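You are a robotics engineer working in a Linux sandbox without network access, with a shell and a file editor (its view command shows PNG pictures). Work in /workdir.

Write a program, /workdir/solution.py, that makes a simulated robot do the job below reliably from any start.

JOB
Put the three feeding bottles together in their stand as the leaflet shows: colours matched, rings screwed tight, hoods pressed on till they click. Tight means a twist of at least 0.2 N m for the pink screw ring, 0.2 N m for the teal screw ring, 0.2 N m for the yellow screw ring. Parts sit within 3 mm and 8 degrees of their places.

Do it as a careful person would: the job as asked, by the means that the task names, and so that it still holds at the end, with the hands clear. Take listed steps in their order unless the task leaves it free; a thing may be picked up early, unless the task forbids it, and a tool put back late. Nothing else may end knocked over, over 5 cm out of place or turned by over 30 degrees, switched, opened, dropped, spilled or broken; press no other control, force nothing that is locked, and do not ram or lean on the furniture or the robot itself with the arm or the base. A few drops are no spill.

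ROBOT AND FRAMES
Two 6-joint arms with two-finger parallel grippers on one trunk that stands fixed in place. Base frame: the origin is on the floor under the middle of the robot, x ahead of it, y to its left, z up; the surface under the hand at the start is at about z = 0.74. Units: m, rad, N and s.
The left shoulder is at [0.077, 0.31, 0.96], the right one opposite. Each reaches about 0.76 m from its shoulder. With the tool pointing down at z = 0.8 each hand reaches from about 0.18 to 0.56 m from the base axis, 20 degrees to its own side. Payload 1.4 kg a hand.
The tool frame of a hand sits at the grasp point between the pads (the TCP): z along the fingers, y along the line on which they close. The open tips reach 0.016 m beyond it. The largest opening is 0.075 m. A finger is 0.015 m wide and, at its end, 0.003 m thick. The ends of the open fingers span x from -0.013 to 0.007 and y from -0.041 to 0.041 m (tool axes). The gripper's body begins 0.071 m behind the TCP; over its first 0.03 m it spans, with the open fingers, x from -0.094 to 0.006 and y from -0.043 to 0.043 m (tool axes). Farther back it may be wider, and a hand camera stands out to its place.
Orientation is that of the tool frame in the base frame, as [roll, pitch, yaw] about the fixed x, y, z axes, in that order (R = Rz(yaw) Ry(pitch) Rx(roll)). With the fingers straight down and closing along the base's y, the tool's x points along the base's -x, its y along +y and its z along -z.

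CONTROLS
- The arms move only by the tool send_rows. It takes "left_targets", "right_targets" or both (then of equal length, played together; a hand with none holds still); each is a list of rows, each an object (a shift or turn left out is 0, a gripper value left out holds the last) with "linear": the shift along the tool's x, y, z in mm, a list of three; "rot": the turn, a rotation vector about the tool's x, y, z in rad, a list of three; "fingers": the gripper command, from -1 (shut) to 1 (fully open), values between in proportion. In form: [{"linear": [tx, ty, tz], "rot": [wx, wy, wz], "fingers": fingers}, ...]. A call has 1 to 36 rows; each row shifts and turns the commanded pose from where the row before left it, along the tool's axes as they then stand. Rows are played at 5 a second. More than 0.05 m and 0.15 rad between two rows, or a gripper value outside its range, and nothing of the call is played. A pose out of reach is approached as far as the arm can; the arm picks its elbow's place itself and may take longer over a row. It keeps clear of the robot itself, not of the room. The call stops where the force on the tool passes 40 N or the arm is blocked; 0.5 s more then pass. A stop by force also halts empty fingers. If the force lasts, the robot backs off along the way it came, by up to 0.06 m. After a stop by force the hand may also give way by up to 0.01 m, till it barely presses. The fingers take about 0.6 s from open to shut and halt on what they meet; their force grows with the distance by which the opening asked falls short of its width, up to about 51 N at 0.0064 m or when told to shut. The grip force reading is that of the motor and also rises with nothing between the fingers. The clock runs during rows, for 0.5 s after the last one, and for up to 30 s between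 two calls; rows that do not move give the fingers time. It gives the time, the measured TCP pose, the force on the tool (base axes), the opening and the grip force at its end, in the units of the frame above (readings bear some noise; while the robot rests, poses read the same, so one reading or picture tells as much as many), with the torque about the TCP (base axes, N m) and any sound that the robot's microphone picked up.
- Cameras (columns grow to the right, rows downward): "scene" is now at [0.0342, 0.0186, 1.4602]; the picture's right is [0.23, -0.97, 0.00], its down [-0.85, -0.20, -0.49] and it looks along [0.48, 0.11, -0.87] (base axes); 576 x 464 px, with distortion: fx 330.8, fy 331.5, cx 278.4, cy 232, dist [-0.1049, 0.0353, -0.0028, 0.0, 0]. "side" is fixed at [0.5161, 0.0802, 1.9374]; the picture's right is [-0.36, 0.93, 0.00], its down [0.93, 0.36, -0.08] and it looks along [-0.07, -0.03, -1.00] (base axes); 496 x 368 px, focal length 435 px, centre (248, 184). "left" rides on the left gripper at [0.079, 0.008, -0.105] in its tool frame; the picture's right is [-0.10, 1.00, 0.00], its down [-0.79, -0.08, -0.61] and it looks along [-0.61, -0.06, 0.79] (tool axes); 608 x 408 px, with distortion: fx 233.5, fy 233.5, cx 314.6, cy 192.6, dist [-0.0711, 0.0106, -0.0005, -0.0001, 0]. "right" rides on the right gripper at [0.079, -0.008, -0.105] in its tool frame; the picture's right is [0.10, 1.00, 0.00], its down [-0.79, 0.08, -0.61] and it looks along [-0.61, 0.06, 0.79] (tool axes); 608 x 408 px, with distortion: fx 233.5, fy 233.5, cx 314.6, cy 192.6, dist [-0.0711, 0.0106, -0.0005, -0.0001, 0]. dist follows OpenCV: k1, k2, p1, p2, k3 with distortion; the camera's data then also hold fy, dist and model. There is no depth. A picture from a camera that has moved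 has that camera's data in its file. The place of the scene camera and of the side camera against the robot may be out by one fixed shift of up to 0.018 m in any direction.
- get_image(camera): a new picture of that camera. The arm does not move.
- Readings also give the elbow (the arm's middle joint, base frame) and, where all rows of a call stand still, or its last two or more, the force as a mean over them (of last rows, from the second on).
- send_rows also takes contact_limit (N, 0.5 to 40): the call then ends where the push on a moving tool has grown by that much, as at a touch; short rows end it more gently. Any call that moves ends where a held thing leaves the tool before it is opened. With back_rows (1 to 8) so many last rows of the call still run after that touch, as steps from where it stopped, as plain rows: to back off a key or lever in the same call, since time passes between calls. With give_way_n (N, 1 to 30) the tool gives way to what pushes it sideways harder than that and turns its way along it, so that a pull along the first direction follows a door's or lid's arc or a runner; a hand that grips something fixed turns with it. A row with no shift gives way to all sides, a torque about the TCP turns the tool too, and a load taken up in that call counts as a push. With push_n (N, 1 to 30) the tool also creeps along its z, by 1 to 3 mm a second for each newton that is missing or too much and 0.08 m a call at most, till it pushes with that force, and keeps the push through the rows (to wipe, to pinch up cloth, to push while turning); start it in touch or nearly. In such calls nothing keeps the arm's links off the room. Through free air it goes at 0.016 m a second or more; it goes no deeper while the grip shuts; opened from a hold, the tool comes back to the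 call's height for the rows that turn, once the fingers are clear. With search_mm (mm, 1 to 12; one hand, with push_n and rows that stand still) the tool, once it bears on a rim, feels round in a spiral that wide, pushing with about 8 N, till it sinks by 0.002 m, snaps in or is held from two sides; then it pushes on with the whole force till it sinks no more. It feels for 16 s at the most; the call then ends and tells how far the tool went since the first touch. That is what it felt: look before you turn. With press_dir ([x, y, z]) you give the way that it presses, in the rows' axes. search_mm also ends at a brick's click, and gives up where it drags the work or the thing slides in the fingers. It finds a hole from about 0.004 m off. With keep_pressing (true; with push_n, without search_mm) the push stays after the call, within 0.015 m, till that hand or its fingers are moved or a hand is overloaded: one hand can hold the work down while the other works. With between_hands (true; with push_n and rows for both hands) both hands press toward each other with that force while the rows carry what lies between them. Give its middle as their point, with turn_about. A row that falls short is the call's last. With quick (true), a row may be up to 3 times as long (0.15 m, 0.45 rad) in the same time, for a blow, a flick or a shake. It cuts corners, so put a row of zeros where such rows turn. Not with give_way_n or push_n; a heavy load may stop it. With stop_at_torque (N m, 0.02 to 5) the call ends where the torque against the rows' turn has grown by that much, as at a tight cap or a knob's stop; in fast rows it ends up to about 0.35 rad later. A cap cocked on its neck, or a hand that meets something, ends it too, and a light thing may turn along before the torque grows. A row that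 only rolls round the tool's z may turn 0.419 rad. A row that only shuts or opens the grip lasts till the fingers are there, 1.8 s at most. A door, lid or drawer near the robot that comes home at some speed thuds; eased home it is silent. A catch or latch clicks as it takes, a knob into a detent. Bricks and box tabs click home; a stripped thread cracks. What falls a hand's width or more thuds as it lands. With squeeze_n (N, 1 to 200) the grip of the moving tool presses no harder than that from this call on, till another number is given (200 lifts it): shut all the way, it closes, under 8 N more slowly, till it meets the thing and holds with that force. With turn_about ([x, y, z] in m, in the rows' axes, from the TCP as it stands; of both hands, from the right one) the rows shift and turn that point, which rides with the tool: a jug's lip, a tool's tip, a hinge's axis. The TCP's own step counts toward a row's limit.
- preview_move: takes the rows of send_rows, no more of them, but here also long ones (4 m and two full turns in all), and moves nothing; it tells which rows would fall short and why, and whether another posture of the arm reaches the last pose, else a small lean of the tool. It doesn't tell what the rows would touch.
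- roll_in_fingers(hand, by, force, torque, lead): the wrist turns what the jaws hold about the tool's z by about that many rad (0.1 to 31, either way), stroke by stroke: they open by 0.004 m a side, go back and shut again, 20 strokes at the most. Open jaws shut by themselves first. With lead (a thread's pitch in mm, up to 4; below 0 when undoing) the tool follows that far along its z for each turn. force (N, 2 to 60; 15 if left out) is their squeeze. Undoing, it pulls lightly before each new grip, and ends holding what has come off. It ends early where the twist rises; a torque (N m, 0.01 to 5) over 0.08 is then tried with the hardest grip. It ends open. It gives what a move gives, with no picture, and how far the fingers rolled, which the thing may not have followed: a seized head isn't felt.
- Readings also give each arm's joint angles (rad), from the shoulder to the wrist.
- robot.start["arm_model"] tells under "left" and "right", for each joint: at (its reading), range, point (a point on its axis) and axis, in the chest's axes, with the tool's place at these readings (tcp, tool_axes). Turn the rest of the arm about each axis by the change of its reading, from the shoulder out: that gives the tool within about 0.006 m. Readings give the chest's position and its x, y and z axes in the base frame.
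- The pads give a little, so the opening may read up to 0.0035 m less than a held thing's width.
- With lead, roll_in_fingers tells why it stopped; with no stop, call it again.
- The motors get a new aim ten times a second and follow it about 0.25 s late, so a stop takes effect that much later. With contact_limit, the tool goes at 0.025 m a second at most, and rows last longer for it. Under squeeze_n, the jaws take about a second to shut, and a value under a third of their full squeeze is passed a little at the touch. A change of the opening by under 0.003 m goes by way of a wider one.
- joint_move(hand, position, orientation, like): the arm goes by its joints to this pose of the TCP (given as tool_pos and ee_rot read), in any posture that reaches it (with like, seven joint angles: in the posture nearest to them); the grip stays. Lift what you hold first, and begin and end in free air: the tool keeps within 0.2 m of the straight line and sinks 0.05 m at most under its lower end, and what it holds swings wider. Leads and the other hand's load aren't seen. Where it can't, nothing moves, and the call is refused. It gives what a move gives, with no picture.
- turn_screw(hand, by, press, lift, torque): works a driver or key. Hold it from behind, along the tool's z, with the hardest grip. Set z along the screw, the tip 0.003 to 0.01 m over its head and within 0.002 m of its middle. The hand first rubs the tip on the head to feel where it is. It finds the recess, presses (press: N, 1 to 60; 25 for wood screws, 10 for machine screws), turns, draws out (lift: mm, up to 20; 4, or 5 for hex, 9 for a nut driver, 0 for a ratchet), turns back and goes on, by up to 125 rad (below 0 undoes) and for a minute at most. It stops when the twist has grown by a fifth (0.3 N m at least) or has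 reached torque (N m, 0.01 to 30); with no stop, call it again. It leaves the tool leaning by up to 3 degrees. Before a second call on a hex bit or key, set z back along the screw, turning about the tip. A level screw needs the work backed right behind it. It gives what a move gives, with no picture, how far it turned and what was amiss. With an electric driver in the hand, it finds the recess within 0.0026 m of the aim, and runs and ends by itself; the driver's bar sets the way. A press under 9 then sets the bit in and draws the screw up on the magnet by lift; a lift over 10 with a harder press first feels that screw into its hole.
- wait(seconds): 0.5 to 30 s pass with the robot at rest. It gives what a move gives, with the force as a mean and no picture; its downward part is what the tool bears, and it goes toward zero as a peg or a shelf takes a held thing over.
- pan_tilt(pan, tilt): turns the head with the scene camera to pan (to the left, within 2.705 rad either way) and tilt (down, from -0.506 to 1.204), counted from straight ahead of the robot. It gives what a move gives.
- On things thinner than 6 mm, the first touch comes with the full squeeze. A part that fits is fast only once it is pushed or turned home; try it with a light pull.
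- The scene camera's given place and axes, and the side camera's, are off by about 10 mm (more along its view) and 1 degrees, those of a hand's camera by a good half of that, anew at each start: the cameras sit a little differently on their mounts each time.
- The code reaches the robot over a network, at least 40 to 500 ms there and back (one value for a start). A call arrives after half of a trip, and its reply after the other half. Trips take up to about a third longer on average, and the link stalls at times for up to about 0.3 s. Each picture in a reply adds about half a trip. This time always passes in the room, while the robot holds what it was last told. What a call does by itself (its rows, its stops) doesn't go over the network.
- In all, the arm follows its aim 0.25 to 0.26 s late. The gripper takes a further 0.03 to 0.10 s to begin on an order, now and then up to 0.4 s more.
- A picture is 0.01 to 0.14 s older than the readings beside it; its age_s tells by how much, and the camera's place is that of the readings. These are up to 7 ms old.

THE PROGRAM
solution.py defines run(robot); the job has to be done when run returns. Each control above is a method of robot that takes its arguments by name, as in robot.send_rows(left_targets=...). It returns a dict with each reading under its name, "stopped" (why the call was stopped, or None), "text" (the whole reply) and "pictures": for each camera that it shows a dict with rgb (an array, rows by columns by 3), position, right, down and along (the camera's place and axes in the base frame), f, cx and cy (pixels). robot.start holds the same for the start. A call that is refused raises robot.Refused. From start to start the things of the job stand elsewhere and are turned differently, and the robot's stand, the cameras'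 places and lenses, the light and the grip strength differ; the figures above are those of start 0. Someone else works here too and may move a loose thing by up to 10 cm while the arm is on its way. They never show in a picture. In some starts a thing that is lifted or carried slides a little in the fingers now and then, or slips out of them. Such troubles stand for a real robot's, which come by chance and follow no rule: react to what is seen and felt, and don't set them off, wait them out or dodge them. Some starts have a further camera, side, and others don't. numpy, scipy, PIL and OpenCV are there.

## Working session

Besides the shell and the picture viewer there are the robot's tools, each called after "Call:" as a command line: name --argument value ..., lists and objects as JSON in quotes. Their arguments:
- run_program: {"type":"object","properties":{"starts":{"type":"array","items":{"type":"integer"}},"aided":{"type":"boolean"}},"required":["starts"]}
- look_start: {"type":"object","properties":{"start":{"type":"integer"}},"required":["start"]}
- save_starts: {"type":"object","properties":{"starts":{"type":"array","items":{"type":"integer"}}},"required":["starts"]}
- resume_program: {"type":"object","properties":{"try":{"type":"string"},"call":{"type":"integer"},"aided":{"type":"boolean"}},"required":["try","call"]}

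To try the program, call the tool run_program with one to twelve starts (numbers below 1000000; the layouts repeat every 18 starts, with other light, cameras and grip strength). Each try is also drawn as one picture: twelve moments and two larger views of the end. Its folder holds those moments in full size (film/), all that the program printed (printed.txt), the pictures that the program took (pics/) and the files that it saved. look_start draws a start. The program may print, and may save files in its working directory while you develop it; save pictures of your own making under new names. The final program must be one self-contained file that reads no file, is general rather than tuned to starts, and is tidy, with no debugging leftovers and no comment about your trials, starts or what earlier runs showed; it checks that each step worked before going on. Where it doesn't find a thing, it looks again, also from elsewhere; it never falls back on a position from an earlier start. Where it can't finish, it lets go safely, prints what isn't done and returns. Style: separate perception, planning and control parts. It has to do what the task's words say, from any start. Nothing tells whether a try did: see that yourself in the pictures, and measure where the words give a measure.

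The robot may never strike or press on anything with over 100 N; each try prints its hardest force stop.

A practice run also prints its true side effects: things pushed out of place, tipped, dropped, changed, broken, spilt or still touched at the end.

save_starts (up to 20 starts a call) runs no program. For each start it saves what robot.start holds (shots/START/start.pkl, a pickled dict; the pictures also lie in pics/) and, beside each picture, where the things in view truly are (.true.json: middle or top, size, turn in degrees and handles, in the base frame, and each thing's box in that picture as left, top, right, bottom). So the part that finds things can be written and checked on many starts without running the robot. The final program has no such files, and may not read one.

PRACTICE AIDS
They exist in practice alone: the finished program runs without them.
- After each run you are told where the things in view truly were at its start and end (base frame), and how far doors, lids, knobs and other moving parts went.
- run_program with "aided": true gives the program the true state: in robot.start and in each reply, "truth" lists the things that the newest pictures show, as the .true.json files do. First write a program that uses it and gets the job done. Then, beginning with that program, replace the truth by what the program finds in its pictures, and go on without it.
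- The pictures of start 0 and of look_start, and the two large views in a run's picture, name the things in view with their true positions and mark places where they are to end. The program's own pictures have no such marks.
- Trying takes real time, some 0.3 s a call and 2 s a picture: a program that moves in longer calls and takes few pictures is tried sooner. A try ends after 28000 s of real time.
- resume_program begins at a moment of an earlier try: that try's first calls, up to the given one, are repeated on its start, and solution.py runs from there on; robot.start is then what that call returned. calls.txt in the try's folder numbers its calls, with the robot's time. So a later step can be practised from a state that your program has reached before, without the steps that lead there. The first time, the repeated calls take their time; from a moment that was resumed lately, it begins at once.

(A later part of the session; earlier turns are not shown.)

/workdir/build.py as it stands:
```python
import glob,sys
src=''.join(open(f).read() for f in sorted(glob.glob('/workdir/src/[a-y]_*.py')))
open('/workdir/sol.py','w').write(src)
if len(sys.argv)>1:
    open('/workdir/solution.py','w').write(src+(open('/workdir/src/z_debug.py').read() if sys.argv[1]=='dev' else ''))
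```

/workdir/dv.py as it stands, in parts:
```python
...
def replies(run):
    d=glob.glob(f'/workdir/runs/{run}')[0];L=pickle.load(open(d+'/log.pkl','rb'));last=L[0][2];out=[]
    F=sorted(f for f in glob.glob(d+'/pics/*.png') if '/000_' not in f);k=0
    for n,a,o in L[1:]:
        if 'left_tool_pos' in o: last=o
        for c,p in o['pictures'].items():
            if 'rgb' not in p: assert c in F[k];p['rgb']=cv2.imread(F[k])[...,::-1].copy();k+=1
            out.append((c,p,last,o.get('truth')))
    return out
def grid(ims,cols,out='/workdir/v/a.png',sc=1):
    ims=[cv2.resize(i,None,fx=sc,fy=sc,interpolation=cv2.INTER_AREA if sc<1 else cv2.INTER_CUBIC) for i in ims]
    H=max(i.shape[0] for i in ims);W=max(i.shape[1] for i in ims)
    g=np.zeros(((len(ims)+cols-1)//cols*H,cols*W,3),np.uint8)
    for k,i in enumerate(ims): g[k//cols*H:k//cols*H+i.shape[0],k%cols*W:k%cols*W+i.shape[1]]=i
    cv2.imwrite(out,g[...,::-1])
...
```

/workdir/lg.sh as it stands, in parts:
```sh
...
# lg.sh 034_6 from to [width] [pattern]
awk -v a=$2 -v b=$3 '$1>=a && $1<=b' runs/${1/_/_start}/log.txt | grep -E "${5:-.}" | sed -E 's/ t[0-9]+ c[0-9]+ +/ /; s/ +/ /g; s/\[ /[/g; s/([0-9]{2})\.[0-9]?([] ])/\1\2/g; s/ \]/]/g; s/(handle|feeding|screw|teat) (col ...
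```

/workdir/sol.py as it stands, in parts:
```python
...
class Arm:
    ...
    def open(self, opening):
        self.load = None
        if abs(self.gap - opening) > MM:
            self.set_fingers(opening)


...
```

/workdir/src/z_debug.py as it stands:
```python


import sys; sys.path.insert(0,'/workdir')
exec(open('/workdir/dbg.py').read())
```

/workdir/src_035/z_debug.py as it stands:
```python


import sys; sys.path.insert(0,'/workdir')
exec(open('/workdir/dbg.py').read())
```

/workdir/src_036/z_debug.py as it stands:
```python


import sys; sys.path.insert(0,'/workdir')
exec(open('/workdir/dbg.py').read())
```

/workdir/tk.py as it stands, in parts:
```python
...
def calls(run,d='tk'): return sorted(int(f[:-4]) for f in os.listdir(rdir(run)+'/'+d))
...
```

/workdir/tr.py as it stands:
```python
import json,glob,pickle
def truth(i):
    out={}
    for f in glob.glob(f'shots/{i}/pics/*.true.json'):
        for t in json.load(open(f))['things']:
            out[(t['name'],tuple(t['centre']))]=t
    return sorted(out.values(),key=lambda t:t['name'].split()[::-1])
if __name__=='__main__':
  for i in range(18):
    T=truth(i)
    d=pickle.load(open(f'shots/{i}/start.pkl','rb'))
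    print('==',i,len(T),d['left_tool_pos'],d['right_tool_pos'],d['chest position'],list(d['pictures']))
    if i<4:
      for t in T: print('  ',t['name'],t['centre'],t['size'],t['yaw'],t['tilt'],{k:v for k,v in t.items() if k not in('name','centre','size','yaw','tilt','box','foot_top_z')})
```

Call:
run_program --starts '[55,58,61,62,63,64,66,67,69,70,71]' --aided true

```text
start 55: the program ran to its end; ended at 1674 s after 766 calls; force stops 1, the hardest at 40 N; side effects: none; picture: runs/038_start55/film.png
truly, at the start (base frame, m): white bottle stand middle [0.505, 0.175, 0.754], turned -90.0 degrees; pink feeding bottle middle [0.469, 0.443, 0.806], turned -91.0 degrees; pink handle collar middle [0.585, 0.605, 0.756], turned -1.0 degrees; vent straw middle [0.319, -0.192, 0.756], turned -107.0 degrees; teat middle [0.744, -0.112, 0.76], turned -54.0 degrees; teal feeding bottle middle [0.608, 0.342, 0.802], turned -82.0 degrees; teal handle collar middle [0.36, 0.308, 0.767], turned 51.0 degrees; vent straw middle [0.335, -0.051, 0.755], turned 16.0 degrees; teat middle [0.316, 0.103, 0.76], turned 83.0 degrees; yellow feeding bottle middle [0.377, 0.445, 0.806], turned -91.0 degrees; yellow handle collar middle [0.331, 0.646, 0.767], turned -122.0 degrees; vent straw middle [0.382, -0.373, 0.753], turned -162.0 degrees; teat middle [0.468, -0.273, 0.764], turned 56.0 degrees; pink screw ring middle [0.353, -0.26, 0.754], turned -90.0 degrees; pink teat hood middle [0.621, 0.177, 0.766], turned 61.0 degrees; teal screw ring middle [0.386, 0.037, 0.75], turned -89.0 degrees
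truly, at the end (base frame, m): white bottle stand middle [0.505, 0.174, 0.754], turned -90.0 degrees; pink feeding bottle middle [0.509, 0.299, 0.808], turned -117.0 degrees; pink handle collar middle [0.509, 0.3, 0.825], turned -91.0 degrees; vent straw middle [0.509, 0.299, 0.841], turned -4.0 degrees; teat middle [0.509, 0.299, 0.892], turned -40.0 degrees; teal feeding bottle middle [0.509, 0.175, 0.808], turned -103.0 degrees; teal handle collar middle [0.509, 0.175, 0.825], turned -90.0 degrees; vent straw middle [0.509, 0.174, 0.841], turned 37.0 degrees; teat middle [0.509, 0.174, 0.892], turned 48.0 degrees; yellow feeding bottle middle [0.508, 0.05, 0.808], turned -147.0 degrees; yellow handle collar middle [0.507, 0.05, 0.825], turned 90.0 degrees; vent straw middle [0.508, 0.05, 0.841], turned 114.0 degrees; teat middle [0.508, 0.05, 0.892], turned 38.0 degrees; pink screw ring middle [0.509, 0.299, 0.867], turned 143.0 degrees; pink teat hood middle [0.509, 0.299, 0.898], turned 138.0 degrees; teal screw ring middle [0.509, 0.175, 0.867], turned 155.0 degrees
The teat of the pink bottle: stopped in row 9 (right hand): the force on the tool passed its limit at 40 N (the readings are from after the stop); the commanded pose is now the measured one
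The teat of the pink bottle: the white teat has moved
All three bottles are put together.

start 58: the program ran to its end; ended at 1677 s after 797 calls; force stops 0; side effects: none; picture: runs/038_start58/film.png
truly, at the start (base frame, m): white bottle stand middle [0.404, 0.191, 0.754], turned 75.0 degrees; pink feeding bottle middle [0.463, 0.508, 0.806], turned 35.0 degrees; pink handle collar middle [0.582, 0.593, 0.769], turned -110.0 degrees; vent straw middle [0.261, 0.069, 0.753], turned 6.0 degrees; teat middle [0.351, -0.388, 0.76], turned -90.0 degrees; teal feeding bottle middle [0.581, 0.282, 0.802], turned -165.0 degrees; teal handle collar middle [0.275, 0.576, 0.757], turned -88.0 degrees; vent straw middle [0.396, -0.093, 0.757], turned -55.0 degrees; teat middle [0.392, -0.173, 0.764], turned -90.0 degrees; yellow feeding bottle middle [0.338, 0.44, 0.806], turned -90.0 degrees; yellow handle collar middle [0.419, 0.63, 0.756], turned 153.0 degrees; vent straw middle [0.618, -0.08, 0.753], turned -1.0 degrees; teat middle [0.392, -0.261, 0.764], turned -90.0 degrees; pink screw ring middle [0.461, -0.357, 0.75], turned 18.0 degrees; pink teat hood middle [0.568, 0.119, 0.766], turned -169.0 degrees; teal screw ring middle [0.312, -0.085, 0.754], turned -90.0 degrees
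truly, at the end (base frame, m): white bottle stand middle [0.404, 0.191, 0.754], turned 75.0 degrees; pink feeding bottle middle [0.368, 0.071, 0.808], turned -29.0 degrees; pink handle collar middle [0.368, 0.072, 0.825], turned 75.0 degrees; vent straw middle [0.4, 0.192, 0.841], turned 87.0 degrees; teat middle [0.401, 0.192, 0.892], turned -14.0 degrees; teal feeding bottle middle [0.4, 0.192, 0.808], turned 179.0 degrees; teal handle collar middle [0.4, 0.192, 0.825], turned -106.0 degrees; vent straw middle [0.368, 0.072, 0.841], turned -132.0 degrees; teat middle [0.432, 0.312, 0.892], turned -51.0 degrees; yellow feeding bottle middle [0.432, 0.312, 0.808], turned -121.0 degrees; yellow handle collar middle [0.432, 0.312, 0.825], turned 73.0 degrees; vent straw middle [0.432, 0.312, 0.841], turned 77.0 degrees; teat middle [0.368, 0.072, 0.892], turned -89.0 degrees; pink screw ring middle [0.368, 0.071, 0.867], turned -49.0 degrees; pink teat hood middle [0.368, 0.071, 0.898], turned 160.0 degrees; teal screw ring middle [0.4, 0.192, 0.867], turned 118.0 degrees
The hood of the yellow bottle: the yellow hood did not click
The hood of the yellow bottle: the yellow hood did not click
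All three bottles are put together.

start 61: the program ran to its end; ended at 2057 s after 1048 calls; force stops 0; side effects: none; picture: runs/038_start61/film.png
truly, at the start (base frame, m): white bottle stand middle [0.586, 0.133, 0.754], turned -93.0 degrees; pink feeding bottle middle [0.477, 0.413, 0.806], turned -90.0 degrees; pink handle collar middle [0.5, 0.586, 0.761], turned -51.0 degrees; vent straw middle [0.376, 0.08, 0.753], turned -39.0 degrees; teat middle [0.492, -0.033, 0.76], turned 90.0 degrees; teal feeding bottle middle [0.467, 0.184, 0.802], turned 20.0 degrees; teal handle collar middle [0.348, 0.202, 0.767], turned -121.0 degrees; vent straw middle [0.701, -0.359, 0.753], turned -137.0 degrees; teat middle [0.36, -0.024, 0.76], turned 88.0 degrees; yellow feeding bottle middle [0.449, 0.266, 0.802], turned 85.0 degrees; yellow handle collar middle [0.72, 0.491, 0.767], turned -140.0 degrees; vent straw middle [0.373, -0.216, 0.758], turned 126.0 degrees; teat middle [0.474, -0.214, 0.764], turned -160.0 degrees; pink screw ring middle [0.472, -0.407, 0.75], turned 180.0 degrees; pink teat hood middle [0.72, -0.139, 0.766], turned -69.0 degrees; teal screw ring middle [0.362, -0.135, 0.754], turned -90.0 degrees
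truly, at the end (base frame, m): white bottle stand middle [0.587, 0.133, 0.754], turned -92.0 degrees; pink feeding bottle middle [0.596, 0.257, 0.808], turned -102.0 degrees; pink handle collar middle [0.595, 0.258, 0.825], turned -95.0 degrees; vent straw middle [0.591, 0.133, 0.841], turned 62.0 degrees; teat middle [0.591, 0.133, 0.892], turned 57.0 degrees; teal feeding bottle middle [0.591, 0.133, 0.808], turned 58.0 degrees; teal handle collar middle [0.59, 0.134, 0.825], turned -93.0 degrees; vent straw middle [0.595, 0.258, 0.841], turned 98.0 degrees; teat middle [0.595, 0.258, 0.892], turned 125.0 degrees; yellow feeding bottle middle [0.585, 0.007, 0.808], turned 59.0 degrees; yellow handle collar middle [0.586, 0.007, 0.825], turned 86.0 degrees; vent straw middle [0.585, 0.007, 0.841], turned 109.0 degrees; teat middle [0.585, 0.007, 0.892], turned -161.0 degrees; pink screw ring middle [0.596, 0.257, 0.867], turned 10.0 degrees; pink teat hood middle [0.596, 0.257, 0.898], turned 30.0 degrees; teal screw ring middle [0.591, 0.133, 0.867], turned 120.0 degrees
The bottle of the yellow bottle: the left hand is held off its aim
The ring of the teal bottle: the teal ring did not go down into its seat
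The ring of the pink bottle: the pink ring did not go down into its seat
The ring of the pink bottle: the pink ring did not go down into its seat
The hood of the pink bottle: out of the right arm's reach
All three bottles are put together.

start 62: the program ran to its end; ended at 2146 s after 1002 calls; force stops 0; side effects: none; picture: runs/038_start62/film.png
truly, at the start (base frame, m): white bottle stand middle [0.549, 0.138, 0.754], turned -89.0 degrees; pink feeding bottle middle [0.53, 0.39, 0.806], turned -90.0 degrees; pink handle collar middle [0.643, 0.568, 0.769], turned -141.0 degrees; vent straw middle [0.721, -0.315, 0.753], turned 29.0 degrees; teat middle [0.405, 0.018, 0.76], turned 17.0 degrees; teal feeding bottle middle [0.436, 0.451, 0.806], turned 128.0 degrees; teal handle collar middle [0.789, 0.441, 0.767], turned 157.0 degrees; vent straw middle [0.681, -0.21, 0.756], turned 73.0 degrees; teat middle [0.338, -0.199, 0.76], turned -174.0 degrees; yellow feeding bottle middle [0.448, 0.27, 0.802], turned 164.0 degrees; yellow handle collar middle [0.53, 0.507, 0.775], turned -90.0 degrees; vent straw middle [0.602, -0.256, 0.757], turned -63.0 degrees; teat middle [0.492, -0.311, 0.764], turned -90.0 degrees; pink screw ring middle [0.412, -0.311, 0.754], turned -90.0 degrees; pink teat hood middle [0.409, -0.405, 0.766], turned -121.0 degrees; teal screw ring middle [0.404, 0.13, 0.75], turned 173.0 degrees
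truly, at the end (base frame, m): white bottle stand middle [0.549, 0.137, 0.754], turned -89.0 degrees; pink feeding bottle middle [0.551, 0.263, 0.808], turned -104.0 degrees; pink handle collar middle [0.551, 0.263, 0.825], turned 91.0 degrees; vent straw middle [0.552, 0.139, 0.841], turned 121.0 degrees; teat middle [0.551, 0.263, 0.892], turned 55.0 degrees; teal feeding bottle middle [0.552, 0.138, 0.808], turned 92.0 degrees; teal handle collar middle [0.552, 0.137, 0.825], turned 91.0 degrees; vent straw middle [0.551, 0.263, 0.841], turned -55.0 degrees; teat middle [0.552, 0.139, 0.892], turned -180.0 degrees; yellow feeding bottle middle [0.554, 0.013, 0.808], turned 133.0 degrees; yellow handle collar middle [0.554, 0.013, 0.825], turned 91.0 degrees; vent straw middle [0.554, 0.012, 0.841], turned -168.0 degrees; teat middle [0.554, 0.012, 0.892], turned -18.0 degrees; pink screw ring middle [0.551, 0.263, 0.867], turned -160.0 degrees; pink teat hood middle [0.551, 0.263, 0.898], turned 20.0 degrees; teal screw ring middle [0.552, 0.138, 0.867], turned 5.0 degrees
The straw of the teal bottle: out of the right arm's reach
The straw of the pink bottle: the blue straw is not where it was
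The teat of the teal bottle: the white teat did not go down into its seat
The ring of the yellow bottle: the yellow ring did not go down into its seat
All three bottles are put together.

start 63: the program ran to its end; ended at 1851 s after 956 calls; force stops 0; side effects: none; picture: runs/038_start63/film.png
truly, at the start (base frame, m): white bottle stand middle [0.555, 0.125, 0.754], turned -90.0 degrees; pink feeding bottle middle [0.786, 0.408, 0.802], turned -12.0 degrees; pink handle collar middle [0.679, 0.586, 0.767], turned 121.0 degrees; vent straw middle [0.609, -0.118, 0.761], turned -9.0 degrees; teat middle [0.341, 0.158, 0.76], turned 45.0 degrees; teal feeding bottle middle [0.647, 0.28, 0.802], turned 5.0 degrees; teal handle collar middle [0.415, 0.585, 0.769], turned 86.0 degrees; vent straw middle [0.742, -0.203, 0.753], turned 161.0 degrees; teat middle [0.615, -0.415, 0.76], turned 90.0 degrees; yellow feeding bottle middle [0.447, 0.18, 0.802], turned 137.0 degrees; yellow handle collar middle [0.53, 0.507, 0.775], turned -90.0 degrees; vent straw middle [0.475, -0.151, 0.757], turned 6.0 degrees; teat middle [0.508, -0.417, 0.76], turned 73.0 degrees; pink screw ring middle [0.427, -0.02, 0.75], turned 135.0 degrees; pink teat hood middle [0.435, -0.44, 0.766], turned -86.0 degrees; teal screw ring middle [0.412, -0.135, 0.754], turned -90.0 degrees
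truly, at the end (base frame, m): white bottle stand middle [0.555, 0.122, 0.754], turned -90.0 degrees; pink feeding bottle middle [0.56, 0.247, 0.808], turned -33.0 degrees; pink handle collar middle [0.559, 0.247, 0.825], turned 90.0 degrees; vent straw middle [0.558, -0.004, 0.841], turned 103.0 degrees; teat middle [0.559, 0.248, 0.892], turned 65.0 degrees; teal feeding bottle middle [0.559, 0.123, 0.808], turned -13.0 degrees; teal handle collar middle [0.559, 0.123, 0.825], turned -91.0 degrees; vent straw middle [0.559, 0.248, 0.841], turned 23.0 degrees; teat middle [0.558, -0.004, 0.892], turned 132.0 degrees; yellow feeding bottle middle [0.558, -0.003, 0.808], turned 119.0 degrees; yellow handle collar middle [0.558, -0.003, 0.825], turned -91.0 degrees; vent straw middle [0.559, 0.123, 0.841], turned 139.0 degrees; teat middle [0.559, 0.122, 0.892], turned -150.0 degrees; pink screw ring middle [0.56, 0.247, 0.867], turned -1.0 degrees; pink teat hood middle [0.56, 0.247, 0.898], turned -29.0 degrees; teal screw ring middle [0.559, 0.123, 0.867], turned 103.0 degrees
The collar of the yellow bottle: the yellow collar did not go down into its seat
The straw of the pink bottle: the fingers did not close well on the blue straw
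The straw of the pink bottle: the right hand is held off its aim
The straw of the pink bottle: the fingers did not close well on the blue straw
The hood of the yellow bottle: the right hand is held off its aim
All three bottles are put together.

start 64: the program ran to its end; ended at 1714 s after 893 calls; force stops 0; side effects: pink feeder hood is still touched; picture: runs/038_start64/film.png
truly, at the start (base frame, m): white bottle stand middle [0.37, 0.21, 0.754], turned -19.0 degrees; pink feeding bottle middle [0.38, 0.49, 0.806], turned -90.0 degrees; pink handle collar middle [0.526, 0.63, 0.769], turned -36.0 degrees; vent straw middle [0.318, 0.044, 0.753], turned -104.0 degrees; teat middle [0.577, -0.351, 0.76], turned 124.0 degrees; teal feeding bottle middle [0.485, 0.357, 0.802], turned -83.0 degrees; teal handle collar middle [0.246, 0.668, 0.767], turned 54.0 degrees; vent straw middle [0.477, 0.032, 0.758], turned 150.0 degrees; teat middle [0.429, -0.347, 0.76], turned -91.0 degrees; yellow feeding bottle middle [0.332, 0.366, 0.802], turned -121.0 degrees; yellow handle collar middle [0.38, 0.607, 0.775], turned -90.0 degrees; vent straw middle [0.529, -0.13, 0.76], turned 3.0 degrees; teat middle [0.342, -0.211, 0.764], turned -90.0 degrees; pink screw ring middle [0.262, -0.211, 0.754], turned -90.0 degrees; pink teat hood middle [0.701, -0.047, 0.766], turned -74.0 degrees; teal screw ring middle [0.388, 0.045, 0.75], turned 180.0 degrees
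truly, at the end (base frame, m): white bottle stand middle [0.371, 0.208, 0.754], turned -19.0 degrees; pink feeding bottle middle [0.514, 0.32, 0.806], turned -117.0 degrees; pink handle collar middle [0.509, 0.32, 0.823], turned 10.0 degrees; vent straw middle [0.491, 0.172, 0.841], turned 112.0 degrees; teat middle [0.384, 0.201, 0.894], turned -175.0 degrees; teal feeding bottle middle [0.376, 0.208, 0.81], turned -104.0 degrees; teal handle collar middle [0.378, 0.206, 0.827], turned -2.0 degrees; vent straw middle [0.38, 0.205, 0.843], turned 146.0 degrees; teat middle [0.49, 0.321, 0.887], turned -4.0 degrees; yellow feeding bottle middle [0.491, 0.171, 0.808], turned -150.0 degrees; yellow handle collar middle [0.491, 0.172, 0.825], turned 161.0 degrees; vent straw middle [0.505, 0.32, 0.838], turned -77.0 degrees; teat middle [0.49, 0.172, 0.892], turned -63.0 degrees; pink screw ring middle [0.497, 0.32, 0.863], turned -64.0 degrees; pink teat hood middle [0.489, 0.321, 0.892], turned -3.0 degrees; teal screw ring middle [0.382, 0.203, 0.87], turned 62.0 degrees
The bottle of the yellow bottle: the yellow bottle did not go down into its seat
The collar of the pink bottle: the left hand is held off its aim
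The collar of the pink bottle: the left arm fell short
The collar of the pink bottle: the left arm fell short
The collar of the pink bottle: the left arm fell short
The teat of the teal bottle: the white teat did not go down into its seat
The hood of the pink bottle: the pink hood did not click
The hood of the pink bottle: the pink hood did not click
The hood of the pink bottle: the pink hood did not click
The hood of the pink bottle: the pink hood did not click
The hood of the pink bottle: the pink hood did not click
The hood of the pink bottle: the left hand is held off its aim
The hood of the pink bottle: the left hand is held off its aim
The hood of the pink bottle: the left hand is held off its aim
The left arm stays where it is: stopped in row 24 (left hand): the arm was blocked; the commanded pose is now the measured one
Not done: hood of the pink bottle

start 66: the program ran to its end; ended at 1490 s after 765 calls; force stops 0; side effects: none; picture: runs/038_start66/film.png
truly, at the start (base frame, m): white bottle stand middle [0.455, 0.175, 0.754], turned -90.0 degrees; pink feeding bottle middle [0.282, 0.344, 0.802], turned 118.0 degrees; pink handle collar middle [0.54, 0.456, 0.76], turned -1.0 degrees; vent straw middle [0.342, -0.062, 0.757], turned 83.0 degrees; teat middle [0.546, 0.061, 0.76], turned -41.0 degrees; teal feeding bottle middle [0.266, 0.256, 0.802], turned -11.0 degrees; teal handle collar middle [0.282, 0.622, 0.756], turned 148.0 degrees; vent straw middle [0.369, -0.311, 0.758], turned 55.0 degrees; teat middle [0.656, -0.195, 0.76], turned 107.0 degrees; yellow feeding bottle middle [0.367, 0.362, 0.802], turned -80.0 degrees; yellow handle collar middle [0.43, 0.557, 0.775], turned -90.0 degrees; vent straw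 middle [0.51, -0.359, 0.753], turned -112.0 degrees; teat middle [0.71, -0.336, 0.76], turned 34.0 degrees; pink screw ring middle [0.312, -0.261, 0.754], turned -90.0 degrees; pink teat hood middle [0.471, -0.173, 0.77], turned -90.0 degrees; teal screw ring middle [0.33, 0.086, 0.75], turned -56.0 degrees
truly, at the end (base frame, m): white bottle stand middle [0.454, 0.175, 0.754], turned -90.0 degrees; pink feeding bottle middle [0.458, 0.299, 0.808], turned 87.0 degrees; pink handle collar middle [0.457, 0.3, 0.825], turned 90.0 degrees; vent straw middle [0.459, 0.175, 0.841], turned 111.0 degrees; teat middle [0.458, 0.299, 0.892], turned -44.0 degrees; teal feeding bottle middle [0.459, 0.175, 0.808], turned -14.0 degrees; teal handle collar middle [0.459, 0.174, 0.825], turned 91.0 degrees; vent straw middle [0.458, 0.299, 0.841], turned 147.0 degrees; teat middle [0.459, 0.175, 0.892], turned 89.0 degrees; yellow feeding bottle middle [0.458, 0.049, 0.808], turned -118.0 degrees; yellow handle collar middle [0.458, 0.05, 0.825], turned 89.0 degrees; vent straw middle [0.458, 0.05, 0.841], turned -173.0 degrees; teat middle [0.459, 0.05, 0.892], turned 81.0 degrees; pink screw ring middle [0.458, 0.299, 0.867], turned 137.0 degrees; pink teat hood middle [0.458, 0.299, 0.898], turned -39.0 degrees; teal screw ring middle [0.459, 0.175, 0.867], turned 135.0 degrees
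The teat of the yellow bottle: the white teat did not go down into its seat
The hood of the teal bottle: the teal hood did not click
All three bottles are put together.

start 67: the program ran to its end; ended at 1794 s after 902 calls; force stops 0; side effects: none; picture: runs/038_start67/film.png
truly, at the start (base frame, m): white bottle stand middle [0.505, 0.125, 0.754], turned -90.0 degrees; pink feeding bottle middle [0.39, 0.243, 0.802], turned 143.0 degrees; pink handle collar middle [0.572, 0.507, 0.775], turned -90.0 degrees; vent straw middle [0.599, 0.124, 0.753], turned -40.0 degrees; teat middle [0.416, -0.039, 0.76], turned 61.0 degrees; teal feeding bottle middle [0.682, 0.498, 0.802], turned -68.0 degrees; teal handle collar middle [0.343, 0.371, 0.769], turned 53.0 degrees; vent straw middle [0.569, -0.195, 0.757], turned -24.0 degrees; teat middle [0.436, -0.192, 0.764], turned 26.0 degrees; yellow feeding bottle middle [0.616, 0.302, 0.802], turned 145.0 degrees; yellow handle collar middle [0.48, 0.507, 0.775], turned -90.0 degrees; vent straw middle [0.581, -0.075, 0.758], turned 159.0 degrees; teat middle [0.405, -0.461, 0.76], turned 175.0 degrees; pink screw ring middle [0.362, -0.311, 0.754], turned -90.0 degrees; pink teat hood middle [0.667, -0.405, 0.766], turned 178.0 degrees; teal screw ring middle [0.343, 0.117, 0.75], turned -93.0 degrees
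truly, at the end (base frame, m): white bottle stand middle [0.505, 0.125, 0.754], turned -90.0 degrees; pink feeding bottle middle [0.508, 0.25, 0.808], turned 142.0 degrees; pink handle collar middle [0.508, 0.25, 0.825], turned -91.0 degrees; vent straw middle [0.508, -0.001, 0.841], turned 47.0 degrees; teat middle [0.507, -0.001, 0.892], turned 84.0 degrees; teal feeding bottle middle [0.508, 0.125, 0.808], turned -113.0 degrees; teal handle collar middle [0.508, 0.125, 0.825], turned -91.0 degrees; vent straw middle [0.508, 0.25, 0.841], turned 14.0 degrees; teat middle [0.508, 0.25, 0.892], turned 78.0 degrees; yellow feeding bottle middle [0.508, -0.001, 0.808], turned 111.0 degrees; yellow handle collar middle [0.507, -0.001, 0.825], turned 90.0 degrees; vent straw middle [0.508, 0.126, 0.841], turned 123.0 degrees; teat middle [0.508, 0.126, 0.892], turned -66.0 degrees; pink screw ring middle [0.508, 0.25, 0.867], turned 152.0 degrees; pink teat hood middle [0.508, 0.25, 0.898], turned -74.0 degrees; teal screw ring middle [0.508, 0.125, 0.867], turned 111.0 degrees
The ring of the yellow bottle: the yellow ring did not go down into its seat
The hood of the teal bottle: the right hand is held off its aim
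All three bottles are put together.

start 69: the program ran to its end; ended at 1816 s after 836 calls; force stops 0; side effects: none; picture: runs/038_start69/film.png
truly, at the start (base frame, m): white bottle stand middle [0.455, 0.175, 0.754], turned -90.0 degrees; pink feeding bottle middle [0.43, 0.44, 0.806], turned -90.0 degrees; pink handle collar middle [0.574, 0.624, 0.767], turned -50.0 degrees; vent straw middle [0.477, -0.323, 0.753], turned 66.0 degrees; teat middle [0.748, -0.087, 0.76], turned 116.0 degrees; teal feeding bottle middle [0.331, 0.304, 0.802], turned -161.0 degrees; teal handle collar middle [0.413, 0.627, 0.769], turned -105.0 degrees; vent straw middle [0.288, 0.004, 0.753], turned -76.0 degrees; teat middle [0.412, -0.173, 0.764], turned -90.0 degrees; yellow feeding bottle middle [0.338, 0.44, 0.806], turned -90.0 degrees; yellow handle collar middle [0.555, 0.34, 0.767], turned 91.0 degrees; vent straw middle [0.755, -0.111, 0.753], turned -110.0 degrees; teat middle [0.241, -0.266, 0.76], turned -122.0 degrees; pink screw ring middle [0.291, -0.375, 0.75], turned -5.0 degrees; pink teat hood middle [0.491, -0.173, 0.77], turned -90.0 degrees; teal screw ring middle [0.302, 0.178, 0.75], turned 10.0 degrees
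truly, at the end (base frame, m): white bottle stand middle [0.455, 0.175, 0.754], turned -90.0 degrees; pink feeding bottle middle [0.459, 0.3, 0.808], turned -113.0 degrees; pink handle collar middle [0.459, 0.3, 0.825], turned -90.0 degrees; teat middle [0.459, 0.3, 0.892], turned -160.0 degrees; teal feeding bottle middle [0.458, 0.175, 0.808], turned 180.0 degrees; teal handle collar middle [0.458, 0.175, 0.825], turned 91.0 degrees; vent straw middle [0.46, 0.3, 0.841], turned 32.0 degrees; teat middle [0.458, 0.05, 0.892], turned 17.0 degrees; yellow feeding bottle middle [0.458, 0.049, 0.808], turned -137.0 degrees; yellow handle collar middle [0.458, 0.049, 0.825], turned 90.0 degrees; vent straw middle [0.458, 0.05, 0.841], turned 133.0 degrees; teat middle [0.458, 0.175, 0.892], turned -46.0 degrees; pink screw ring middle [0.459, 0.3, 0.867], turned -111.0 degrees; pink teat hood middle [0.459, 0.3, 0.898], turned -42.0 degrees; teal screw ring middle [0.458, 0.175, 0.867], turned -150.0 degrees; teal teat hood middle [0.458, 0.175, 0.898], turned 97.0 degrees
The straw of the yellow bottle: the fingers did not close well on the blue straw
The straw of the yellow bottle: the fingers did not close well on the blue straw
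The straw of the yellow bottle: the fingers did not close well on the blue straw
The teat of the yellow bottle: out of the right arm's reach
The teat of the pink bottle: the right hand is held off its aim
The ring of the yellow bottle: the yellow ring did not go down into its seat
All three bottles are put together.

start 70: the program ran to its end; ended at 1839 s after 931 calls; force stops 0; side effects: none; picture: runs/038_start70/film.png
truly, at the start (base frame, m): white bottle stand middle [0.521, 0.068, 0.754], turned -95.0 degrees; pink feeding bottle middle [0.405, 0.243, 0.802], turned -84.0 degrees; pink handle collar middle [0.701, 0.417, 0.769], turned -6.0 degrees; vent straw middle [0.634, 0.026, 0.753], turned 86.0 degrees; teat middle [0.413, -0.106, 0.76], turned 6.0 degrees; teal feeding bottle middle [0.349, 0.421, 0.802], turned -9.0 degrees; teal handle collar middle [0.436, 0.462, 0.775], turned -90.0 degrees; vent straw middle [0.671, -0.439, 0.753], turned -56.0 degrees; teat middle [0.506, -0.457, 0.76], turned -68.0 degrees; yellow feeding bottle middle [0.379, 0.149, 0.802], turned -67.0 degrees; yellow handle collar middle [0.528, 0.462, 0.775], turned -90.0 degrees; vent straw middle [0.71, -0.403, 0.753], turned -75.0 degrees; teat middle [0.739, -0.248, 0.76], turned 112.0 degrees; pink screw ring middle [0.382, -0.433, 0.75], turned -16.0 degrees; pink teat hood middle [0.571, -0.273, 0.77], turned -90.0 degrees; teal screw ring middle [0.398, -0.033, 0.75], turned -11.0 degrees
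truly, at the end (base frame, m): white bottle stand middle [0.521, 0.068, 0.754], turned -95.0 degrees; pink feeding bottle middle [0.535, 0.192, 0.808], turned -121.0 degrees; pink handle collar middle [0.535, 0.191, 0.825], turned -95.0 degrees; vent straw middle [0.535, 0.192, 0.841], turned 91.0 degrees; teat middle [0.534, 0.192, 0.892], turned 65.0 degrees; teal feeding bottle middle [0.524, 0.067, 0.808], turned -74.0 degrees; teal handle collar middle [0.524, 0.067, 0.825], turned -95.0 degrees; vent straw middle [0.514, -0.056, 0.841], turned 28.0 degrees; teat middle [0.514, -0.056, 0.892], turned -27.0 degrees; yellow feeding bottle middle [0.514, -0.056, 0.808], turned -88.0 degrees; yellow handle collar middle [0.514, -0.057, 0.825], turned 108.0 degrees; vent straw middle [0.524, 0.067, 0.841], turned -178.0 degrees; teat middle [0.524, 0.067, 0.892], turned 129.0 degrees; pink screw ring middle [0.535, 0.192, 0.867], turned -32.0 degrees; pink teat hood middle [0.535, 0.192, 0.898], turned -31.0 degrees; teal screw ring middle [0.524, 0.067, 0.867], turned 171.0 degrees
The hood of the teal bottle: the teal hood did not click
The hood of the teal bottle: the teal hood did not click
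The hood of the teal bottle: the teal hood did not click
The hood of the teal bottle: the teal hood did not click
The hood of the teal bottle: the teal hood did not click
All three bottles are put together.

start 71: the program ran to its end; ended at 1758 s after 855 calls; force stops 0; side effects: none; picture: runs/038_start71/film.png
truly, at the start (base frame, m): white bottle stand middle [0.494, 0.15, 0.754], turned -91.0 degrees; pink feeding bottle middle [0.593, 0.139, 0.802], turned -82.0 degrees; pink handle collar middle [0.658, 0.567, 0.756], turned -26.0 degrees; vent straw middle [0.554, -0.098, 0.758], turned 2.0 degrees; teat middle [0.712, -0.357, 0.76], turned 121.0 degrees; teal feeding bottle middle [0.626, 0.3, 0.802], turned -124.0 degrees; teal handle collar middle [0.325, 0.587, 0.767], turned -164.0 degrees; vent straw middle [0.675, -0.212, 0.753], turned 164.0 degrees; teat middle [0.309, -0.034, 0.76], turned 101.0 degrees; yellow feeding bottle middle [0.37, 0.178, 0.802], turned 159.0 degrees; yellow handle collar middle [0.529, 0.579, 0.769], turned 93.0 degrees; vent straw middle [0.56, -0.426, 0.753], turned 154.0 degrees; teat middle [0.442, -0.311, 0.764], turned -90.0 degrees; pink screw ring middle [0.38, -0.408, 0.75], turned 163.0 degrees; pink teat hood middle [0.554, -0.275, 0.77], turned 159.0 degrees; teal screw ring middle [0.449, -0.13, 0.754], turned 22.0 degrees
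truly, at the end (base frame, m): white bottle stand middle [0.494, 0.15, 0.754], turned -91.0 degrees; pink feeding bottle middle [0.501, 0.275, 0.808], turned -72.0 degrees; pink handle collar middle [0.501, 0.275, 0.825], turned -92.0 degrees; vent straw middle [0.494, 0.024, 0.841], turned 6.0 degrees; teat middle [0.498, 0.15, 0.892], turned 158.0 degrees; teal feeding bottle middle [0.498, 0.15, 0.808], turned -141.0 degrees; teal handle collar middle [0.498, 0.15, 0.825], turned 88.0 degrees; vent straw middle [0.5, 0.275, 0.841], turned 49.0 degrees; teat middle [0.5, 0.275, 0.892], turned 117.0 degrees; yellow feeding bottle middle [0.494, 0.025, 0.808], turned 150.0 degrees; yellow handle collar middle [0.495, 0.024, 0.825], turned -91.0 degrees; vent straw middle [0.498, 0.151, 0.841], turned 147.0 degrees; pink screw ring middle [0.501, 0.275, 0.867], turned 134.0 degrees; pink teat hood middle [0.501, 0.275, 0.898], turned -121.0 degrees; teal screw ring middle [0.498, 0.15, 0.867], turned -113.0 degrees; teal teat hood middle [0.498, 0.15, 0.898], turned 125.0 degrees
The straw of the pink bottle: the fingers did not close well on the blue straw
All three bottles are put together.
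```

```bash
cd /workdir; for d in runs/038_start*; do echo ${d#runs/} $(tail -1 $d/log.txt) $(grep -o "MB [0-9]*" $d/log.txt | tail -1); done; head -1 runs/038_start55/log.txt; grep -n "hood" runs/038_start70/log.txt | grep TASK | cut -c1-60;  grep -n "hood" runs/038_start64/log.txt | grep TASK | cut -c1-60
```

```text
038_start55
038_start58
038_start61
038_start62
038_start63
038_start64
038_start66
038_start67
038_start69
038_start70
038_start71tail: cannot open 'runs/038_start55/log.txt' for reading: No such file or directory
grep: runs/038_start55/log.txt: No such file or directory
tail: cannot open 'runs/038_start58/log.txt' for reading: No such file or directory
grep: runs/038_start58/log.txt: No such file or directory
tail: cannot open 'runs/038_start61/log.txt' for reading: No such file or directory
grep: runs/038_start61/log.txt: No such file or directory
tail: cannot open 'runs/038_start62/log.txt' for reading: No such file or directory
grep: runs/038_start62/log.txt: No such file or directory
tail: cannot open 'runs/038_start63/log.txt' for reading: No such file or directory
grep: runs/038_start63/log.txt: No such file or directory
tail: cannot open 'runs/038_start64/log.txt' for reading: No such file or directory
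grep: runs/038_start64/log.txt: No such file or directory
tail: cannot open 'runs/038_start66/log.txt' for reading: No such file or directory
grep: runs/038_start66/log.txt: No such file or directory
tail: cannot open 'runs/038_start67/log.txt' for reading: No such file or directory
grep: runs/038_start67/log.txt: No such file or directory
tail: cannot open 'runs/038_start69/log.txt' for reading: No such file or directory
grep: runs/038_start69/log.txt: No such file or directory
tail: cannot open 'runs/038_start70/log.txt' for reading: No such file or directory
grep: runs/038_start70/log.txt: No such file or directory
tail: cannot open 'runs/038_start71/log.txt' for reading: No such file or directory
grep: runs/038_start71/log.txt: No such file or directory
head: cannot open 'runs/038_start55/log.txt' for reading: No such file or directory
grep: runs/038_start70/log.txt: No such file or directory
grep: runs/038_start64/log.txt: No such file or directory
```

```bash
cd /workdir && sed -i 's/^if len(sys.argv)>1:/if __name__=="__main__" and len(sys.argv)>1:/' build.py && cp runs/038_start55/solution.py fallback_038.py && cp -r src src_038; ls runs/038_start64 ; ls runs/038_start64/pics | tail -5; cut -d' ' -f4- runs/038_start64/calls.txt | sort | uniq -c; awk '{n=$1; if($4=="get_image"){k++; printf "%s[p%d] ", n, k}}' runs/038_start64/calls.txt | tail -c 700; cat runs/038_start64/printed.txt | head -5; ls runs/038_start64/film
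```

```text
calls.txt
film
film.png
pics
printed.txt
solution.py
938_left.png
947_left.json
947_left.png
949_left.json
949_left.png
    206 get_image
     11 joint_move
      1 pan_tilt
    675 send_rows
555[p137] 565[p138] 567[p139] 576[p140] 578[p141] 588[p142] 589[p143] 592[p144] 603[p145] 605[p146] 607[p147] 610[p148] 618[p149] 620[p150] 622[p151] 637[p152] 638[p153] 641[p154] 649[p155] 651[p156] 659[p157] 661[p158] 669[p159] 671[p160] 679[p161] 681[p162] 690[p163] 691[p164] 694[p165] 702[p166] 704[p167] 707[p168] 715[p169] 717[p170] 719[p171] 727[p172] 729[p173] 730[p174] 732[p175] 734[p176] 736[p177] 742[p178] 744[p179] 746[p180] 757[p181] 758[p182] 760[p183] 764[p184] 767[p185] 775[p186] 777[p187] 785[p188] 787[p189] 795[p190] 797[p191] 799[p192] 811[p193] 813[p194] 824[p195] 826[p196] 837[p197] 839[p198] 849[p199] 851[p200] 864[p201] 866[p202] 874[p203] 876[p204] 884[p205] 886[p206] The bottle of the yellow bottle: the yellow bottle did not go down into its seat
The collar of the pink bottle: the left hand is held off its aim
The collar of the pink bottle: the left arm fell short
The collar of the pink bottle: the left arm fell short
The collar of the pink bottle: the left arm fell short
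00_0s.png
01_48s.png
02_88s.png
03_160s.png
04_253s.png
05_398s.png
06_589s.png
07_808s.png
08_1002s.png
09_1238s.png
10_1445s.png
11_1714s.png
```

```bash
cd /workdir && cat > pp.py <<'E'
import sys,glob,cv2
from dv import grid
# pp.py run cols scale [x0,y0,x1,y1] calls...   raw pictures of a run without debug hooks
run,cols,sc=sys.argv[1],int(sys.argv[2]),float(sys.argv[3]);a=sys.argv[4:];c=(0,0,9999,9999)
if ',' in a[0]: c=tuple(map(int,a.pop(0).split(',')))
d=glob.glob('/workdir/runs/'+run.replace('_','_start'))[0]
N=[int(l.split()[0]) for l in open(d+'/calls.txt') if 'get_image' in l]
F=sorted((f for f in glob.glob(d+'/pics/*.png') if '/000_' not in f),key=lambda f:int(f.split('/')[-1].split('_')[0]));assert len(F)==len(N),(len(F),len(N))
def im(n):
    i=cv2.imread(F[N.index(int(n))])[c[1]:c[3],c[0]:c[2]].copy();cv2.putText(i,n,(5,20),0,.6,(255,255,255),2);return i[...,::-1]
grid([im(n) for n in a],cols,sc=sc)
E
for s in 70 58; do awk '{if($4=="get_image"){printf "%s ", $1}}' runs/038_start$s/calls.txt | tail -c 200; echo; done; python3 pp.py 038_64 3 0.8 100,0,540,330 797 799 811 813 826 839 851 864 866
```

```text
680 688 690 693 703 705 714 716 727 728 731 742 745 747 752 754 756 764 765 767 769 775 778 780 793 795 807 810 821 823 836 838 849 852 864 865 867 870 881 883 886 894 896 905 908 914 916 918 929 930 
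567 575 576 578 588 590 593 600 602 604 615 616 619 628 630 641 644 646 656 658 669 670 673 681 684 687 693 695 697 709 711 725 727 735 736 738 740 749 751 753 763 764 768 771 777 779 781 793 794 796 
```

View /workdir/v/a.png

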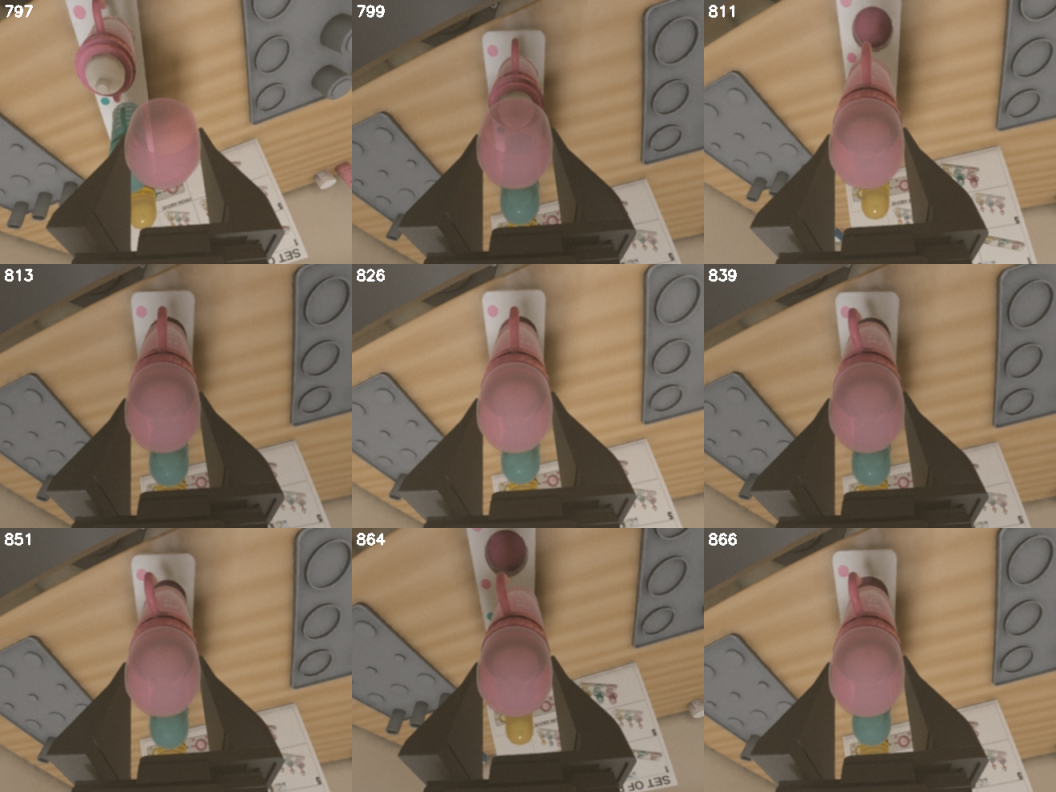

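```bash
cd /workdir && grep -ho "'heard': '[^']*'" runs/0[23]*/log.txt | sort | uniq -c; grep -h -B3 "snap" runs/03[5-7]*/log.txt | sed -E 's/ t[0-9]+ c[0-9]+ +/ /; s/ +/ /g' | grep -v "^--" | cut -c1-110 | grep -E "glide|heard" | head -40; python3 pp.py 038_70 4 0.7 100,0,540,330 778 780 793 795 807 810 821 823 836 838 849 864
```

```text
     18 'heard': 'snap'
      1 'heard': 'thud, thud'
727 glide [0.8 1.7 2.5] F [2.2 2.6 1.7] pink hood [489.2 69.1 902.7] y39 t0 true [497 65 903] y-96 t0 gap 0.05
728 ! {'heard': 'snap'}
621 glide [-2.4 1.5 -3.6] F [-0.2 -0.6 2. ] yellow hood [455.5 -0.7 897.2] y-157 t0 - gap 0.0534
622 ! {'heard': 'snap'}
710 glide [ 0.1 0. -0.1] F [ 0.1 -0.1 0.3] pink hood [457.1 248.2 900.5] y29 t0 true [459 249 900] y108 t1 gap
711 ! {'heard': 'snap'}
887 glide [-0.1 0.1 -1. ] F [-0.1 -0.8 0.7] teal hood [462.4 175.6 900. ] y-7 t0 - gap 0.0543
888 ! {'heard': 'snap'}
915 glide [-0.2 0.4 1.6] F [0.1 0.2 1.3] yellow hood [463.7 49.8 902.9] y-22 t0 - gap 0.0543
916 ! {'heard': 'snap'}
902 glide [0.4 0.2 0.9] F [1. 1.5 2.1] yellow hood [398.5 93.5 901.9] y44 t0 - gap 0.0542
903 ! {'heard': 'snap'}
929 glide [0.9 0.2 2.9] F [ 1.2 1.4 -0.2] teal hood [399.4 219.8 903.7] y52 t0 - gap 0.0537
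931 ! {'heard': 'snap'}
979 glide [-0.5 0.5 0.4] F [1.1 0.1 0.5] pink hood [398.7 344.1 901.4] y112 t0 true [409 349 899] y178 t1 gap 
980 ! {'heard': 'snap'}
606 glide [ 0.3 -0.1 1.6] F [ 0. -0.7 0.8] teal hood [459.4 229. 902.1] y0 t0 - gap 0.0538
607 ! {'heard': 'snap'}
634 glide [0.4 0.7 2.2] F [0.2 0.5 1.9] yellow hood [458.8 104. 902.8] y36 t0 - gap 0.0543
635 ! {'heard': 'snap'}
661 glide [0.4 0.3 0.5] F [ 0.9 0. -0.6] pink hood [461.6 354.1 901.1] y0 t0 true [459 350 901] y-137 t0 gap 0
662 ! {'heard': 'snap'}
839 glide [0.7 0.4 1.3] F [-0.6 -0.4 1.7] teal hood [604.2 137. 902.4] y12 t0 - gap 0.0538
840 ! {'heard': 'snap'}
870 glide [-0.5 -0.6 -1.2] F [-3.7 -2.2 -0.5] yellow hood [596.7 9.6 900.1] y41 t0 - gap 0.0541
871 ! {'heard': 'snap'}
1133 glide [-1.1 0.4 -0.9] F [-2.2 0.7 0. ] yellow hood [546.9 6.7 900.3] y-29 t0 - gap 0.054
1135 ! {'heard': 'snap'}
877 glide [0.2 0.2 0.1] F [ 0.1 -0.3 1.4] pink hood [462.7 301.2 902.1] y172 t0 true [458 301 902] y-139 t1 ga
879 ! {'heard': 'snap'}
906 glide [-0.1 -0.1 0.9] F [ 0.7 0.4 -0.1] teal hood [462.2 175.4 902.9] y-7 t0 - gap 0.0543
907 ! {'heard': 'snap'}
934 glide [-0.3 0.4 1. ] F [0.7 0.3 0.6] yellow hood [463.3 49.9 903.3] y-22 t0 - gap 0.0543
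935 ! {'heard': 'snap'}
```

View /workdir/v/a.png

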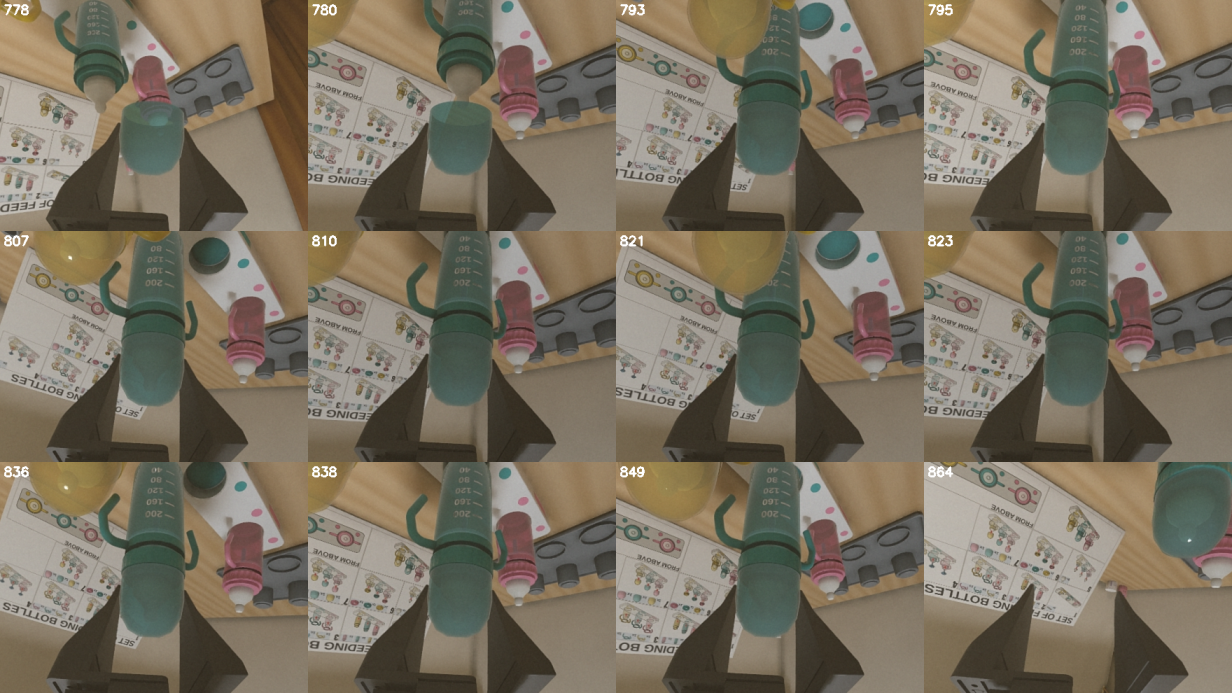

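```bash
cd /workdir && awk '$1>=778 && $1<=866 {printf "%s:%.1f%s ", $1, $2-p, ($4=="get_image"?"P":$4=="joint_move"?"J":"")} {p=$2}' runs/038_start70/calls.txt; echo; awk '$1>=797 && $1<=866 {printf "%s:%.1f%s ", $1, $2-p, ($4=="get_image"?"P":$4=="joint_move"?"J":"")} {p=$2}' runs/038_start64/calls.txt; python3 pp.py 038_70 4 2.2 250,70,390,270 780 795 823 852
```

```text
778:0.1P 779:3.1 780:0.1P 781:3.1 782:1.8 783:1.6 784:1.8 785:1.9 786:1.4 787:1.4 788:1.5 789:1.4 790:1.4 791:3.4 792:2.5 793:0.1P 794:3.0 795:0.1P 796:3.2 797:1.6 798:1.7 799:1.5 800:1.4 801:1.4 802:1.5 803:1.5 804:1.4 805:3.4 806:2.3 807:0.1P 808:2.7 809:0.8J 810:0.1P 811:3.0 812:1.8 813:1.6 814:1.6 815:1.5 816:1.4 817:1.4 818:1.4 819:3.5 820:2.2 821:0.1P 822:2.6 823:0.2P 824:2.8 825:1.8 826:1.6 827:1.9 828:1.4 829:1.4 830:1.4 831:1.4 832:1.4 833:1.4 834:3.5 835:2.2 836:0.2P 837:2.9 838:0.1P 839:2.9 840:2.0 841:1.4 842:1.5 843:1.4 844:1.4 845:1.4 846:1.5 847:3.4 848:2.0 849:0.1P 850:2.4 851:0.8J 852:0.1P 853:3.3 854:1.9 855:1.6 856:1.9 857:1.8 858:1.5 859:1.6 860:1.4 861:1.4 862:1.8 863:2.5 864:0.1P 865:0.5P 866:3.4 
797:0.1P 798:2.1 799:0.1P 800:2.9 801:1.8 802:1.8 803:1.4 804:1.3 805:1.4 806:1.4 807:1.4 808:1.4 809:3.2 810:1.9 811:0.0P 812:2.4 813:0.1P 814:3.1 815:1.6 816:1.4 817:1.4 818:1.3 819:1.4 820:1.4 821:1.4 822:3.2 823:2.5 824:0.1P 825:2.8 826:0.1P 827:3.1 828:1.6 829:1.6 830:1.3 831:1.4 832:1.4 833:1.4 834:1.4 835:3.2 836:2.8 837:0.1P 838:3.3 839:0.1P 840:3.1 841:1.4 842:1.3 843:1.4 844:1.4 845:1.4 846:1.4 847:3.2 848:1.9 849:0.0P 850:2.3 851:0.1P 852:3.1 853:1.6 854:1.6 855:1.6 856:1.3 857:1.4 858:1.4 859:1.4 860:1.4 861:1.3 862:3.2 863:1.9 864:0.1P 865:2.0 866:0.1P 
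```

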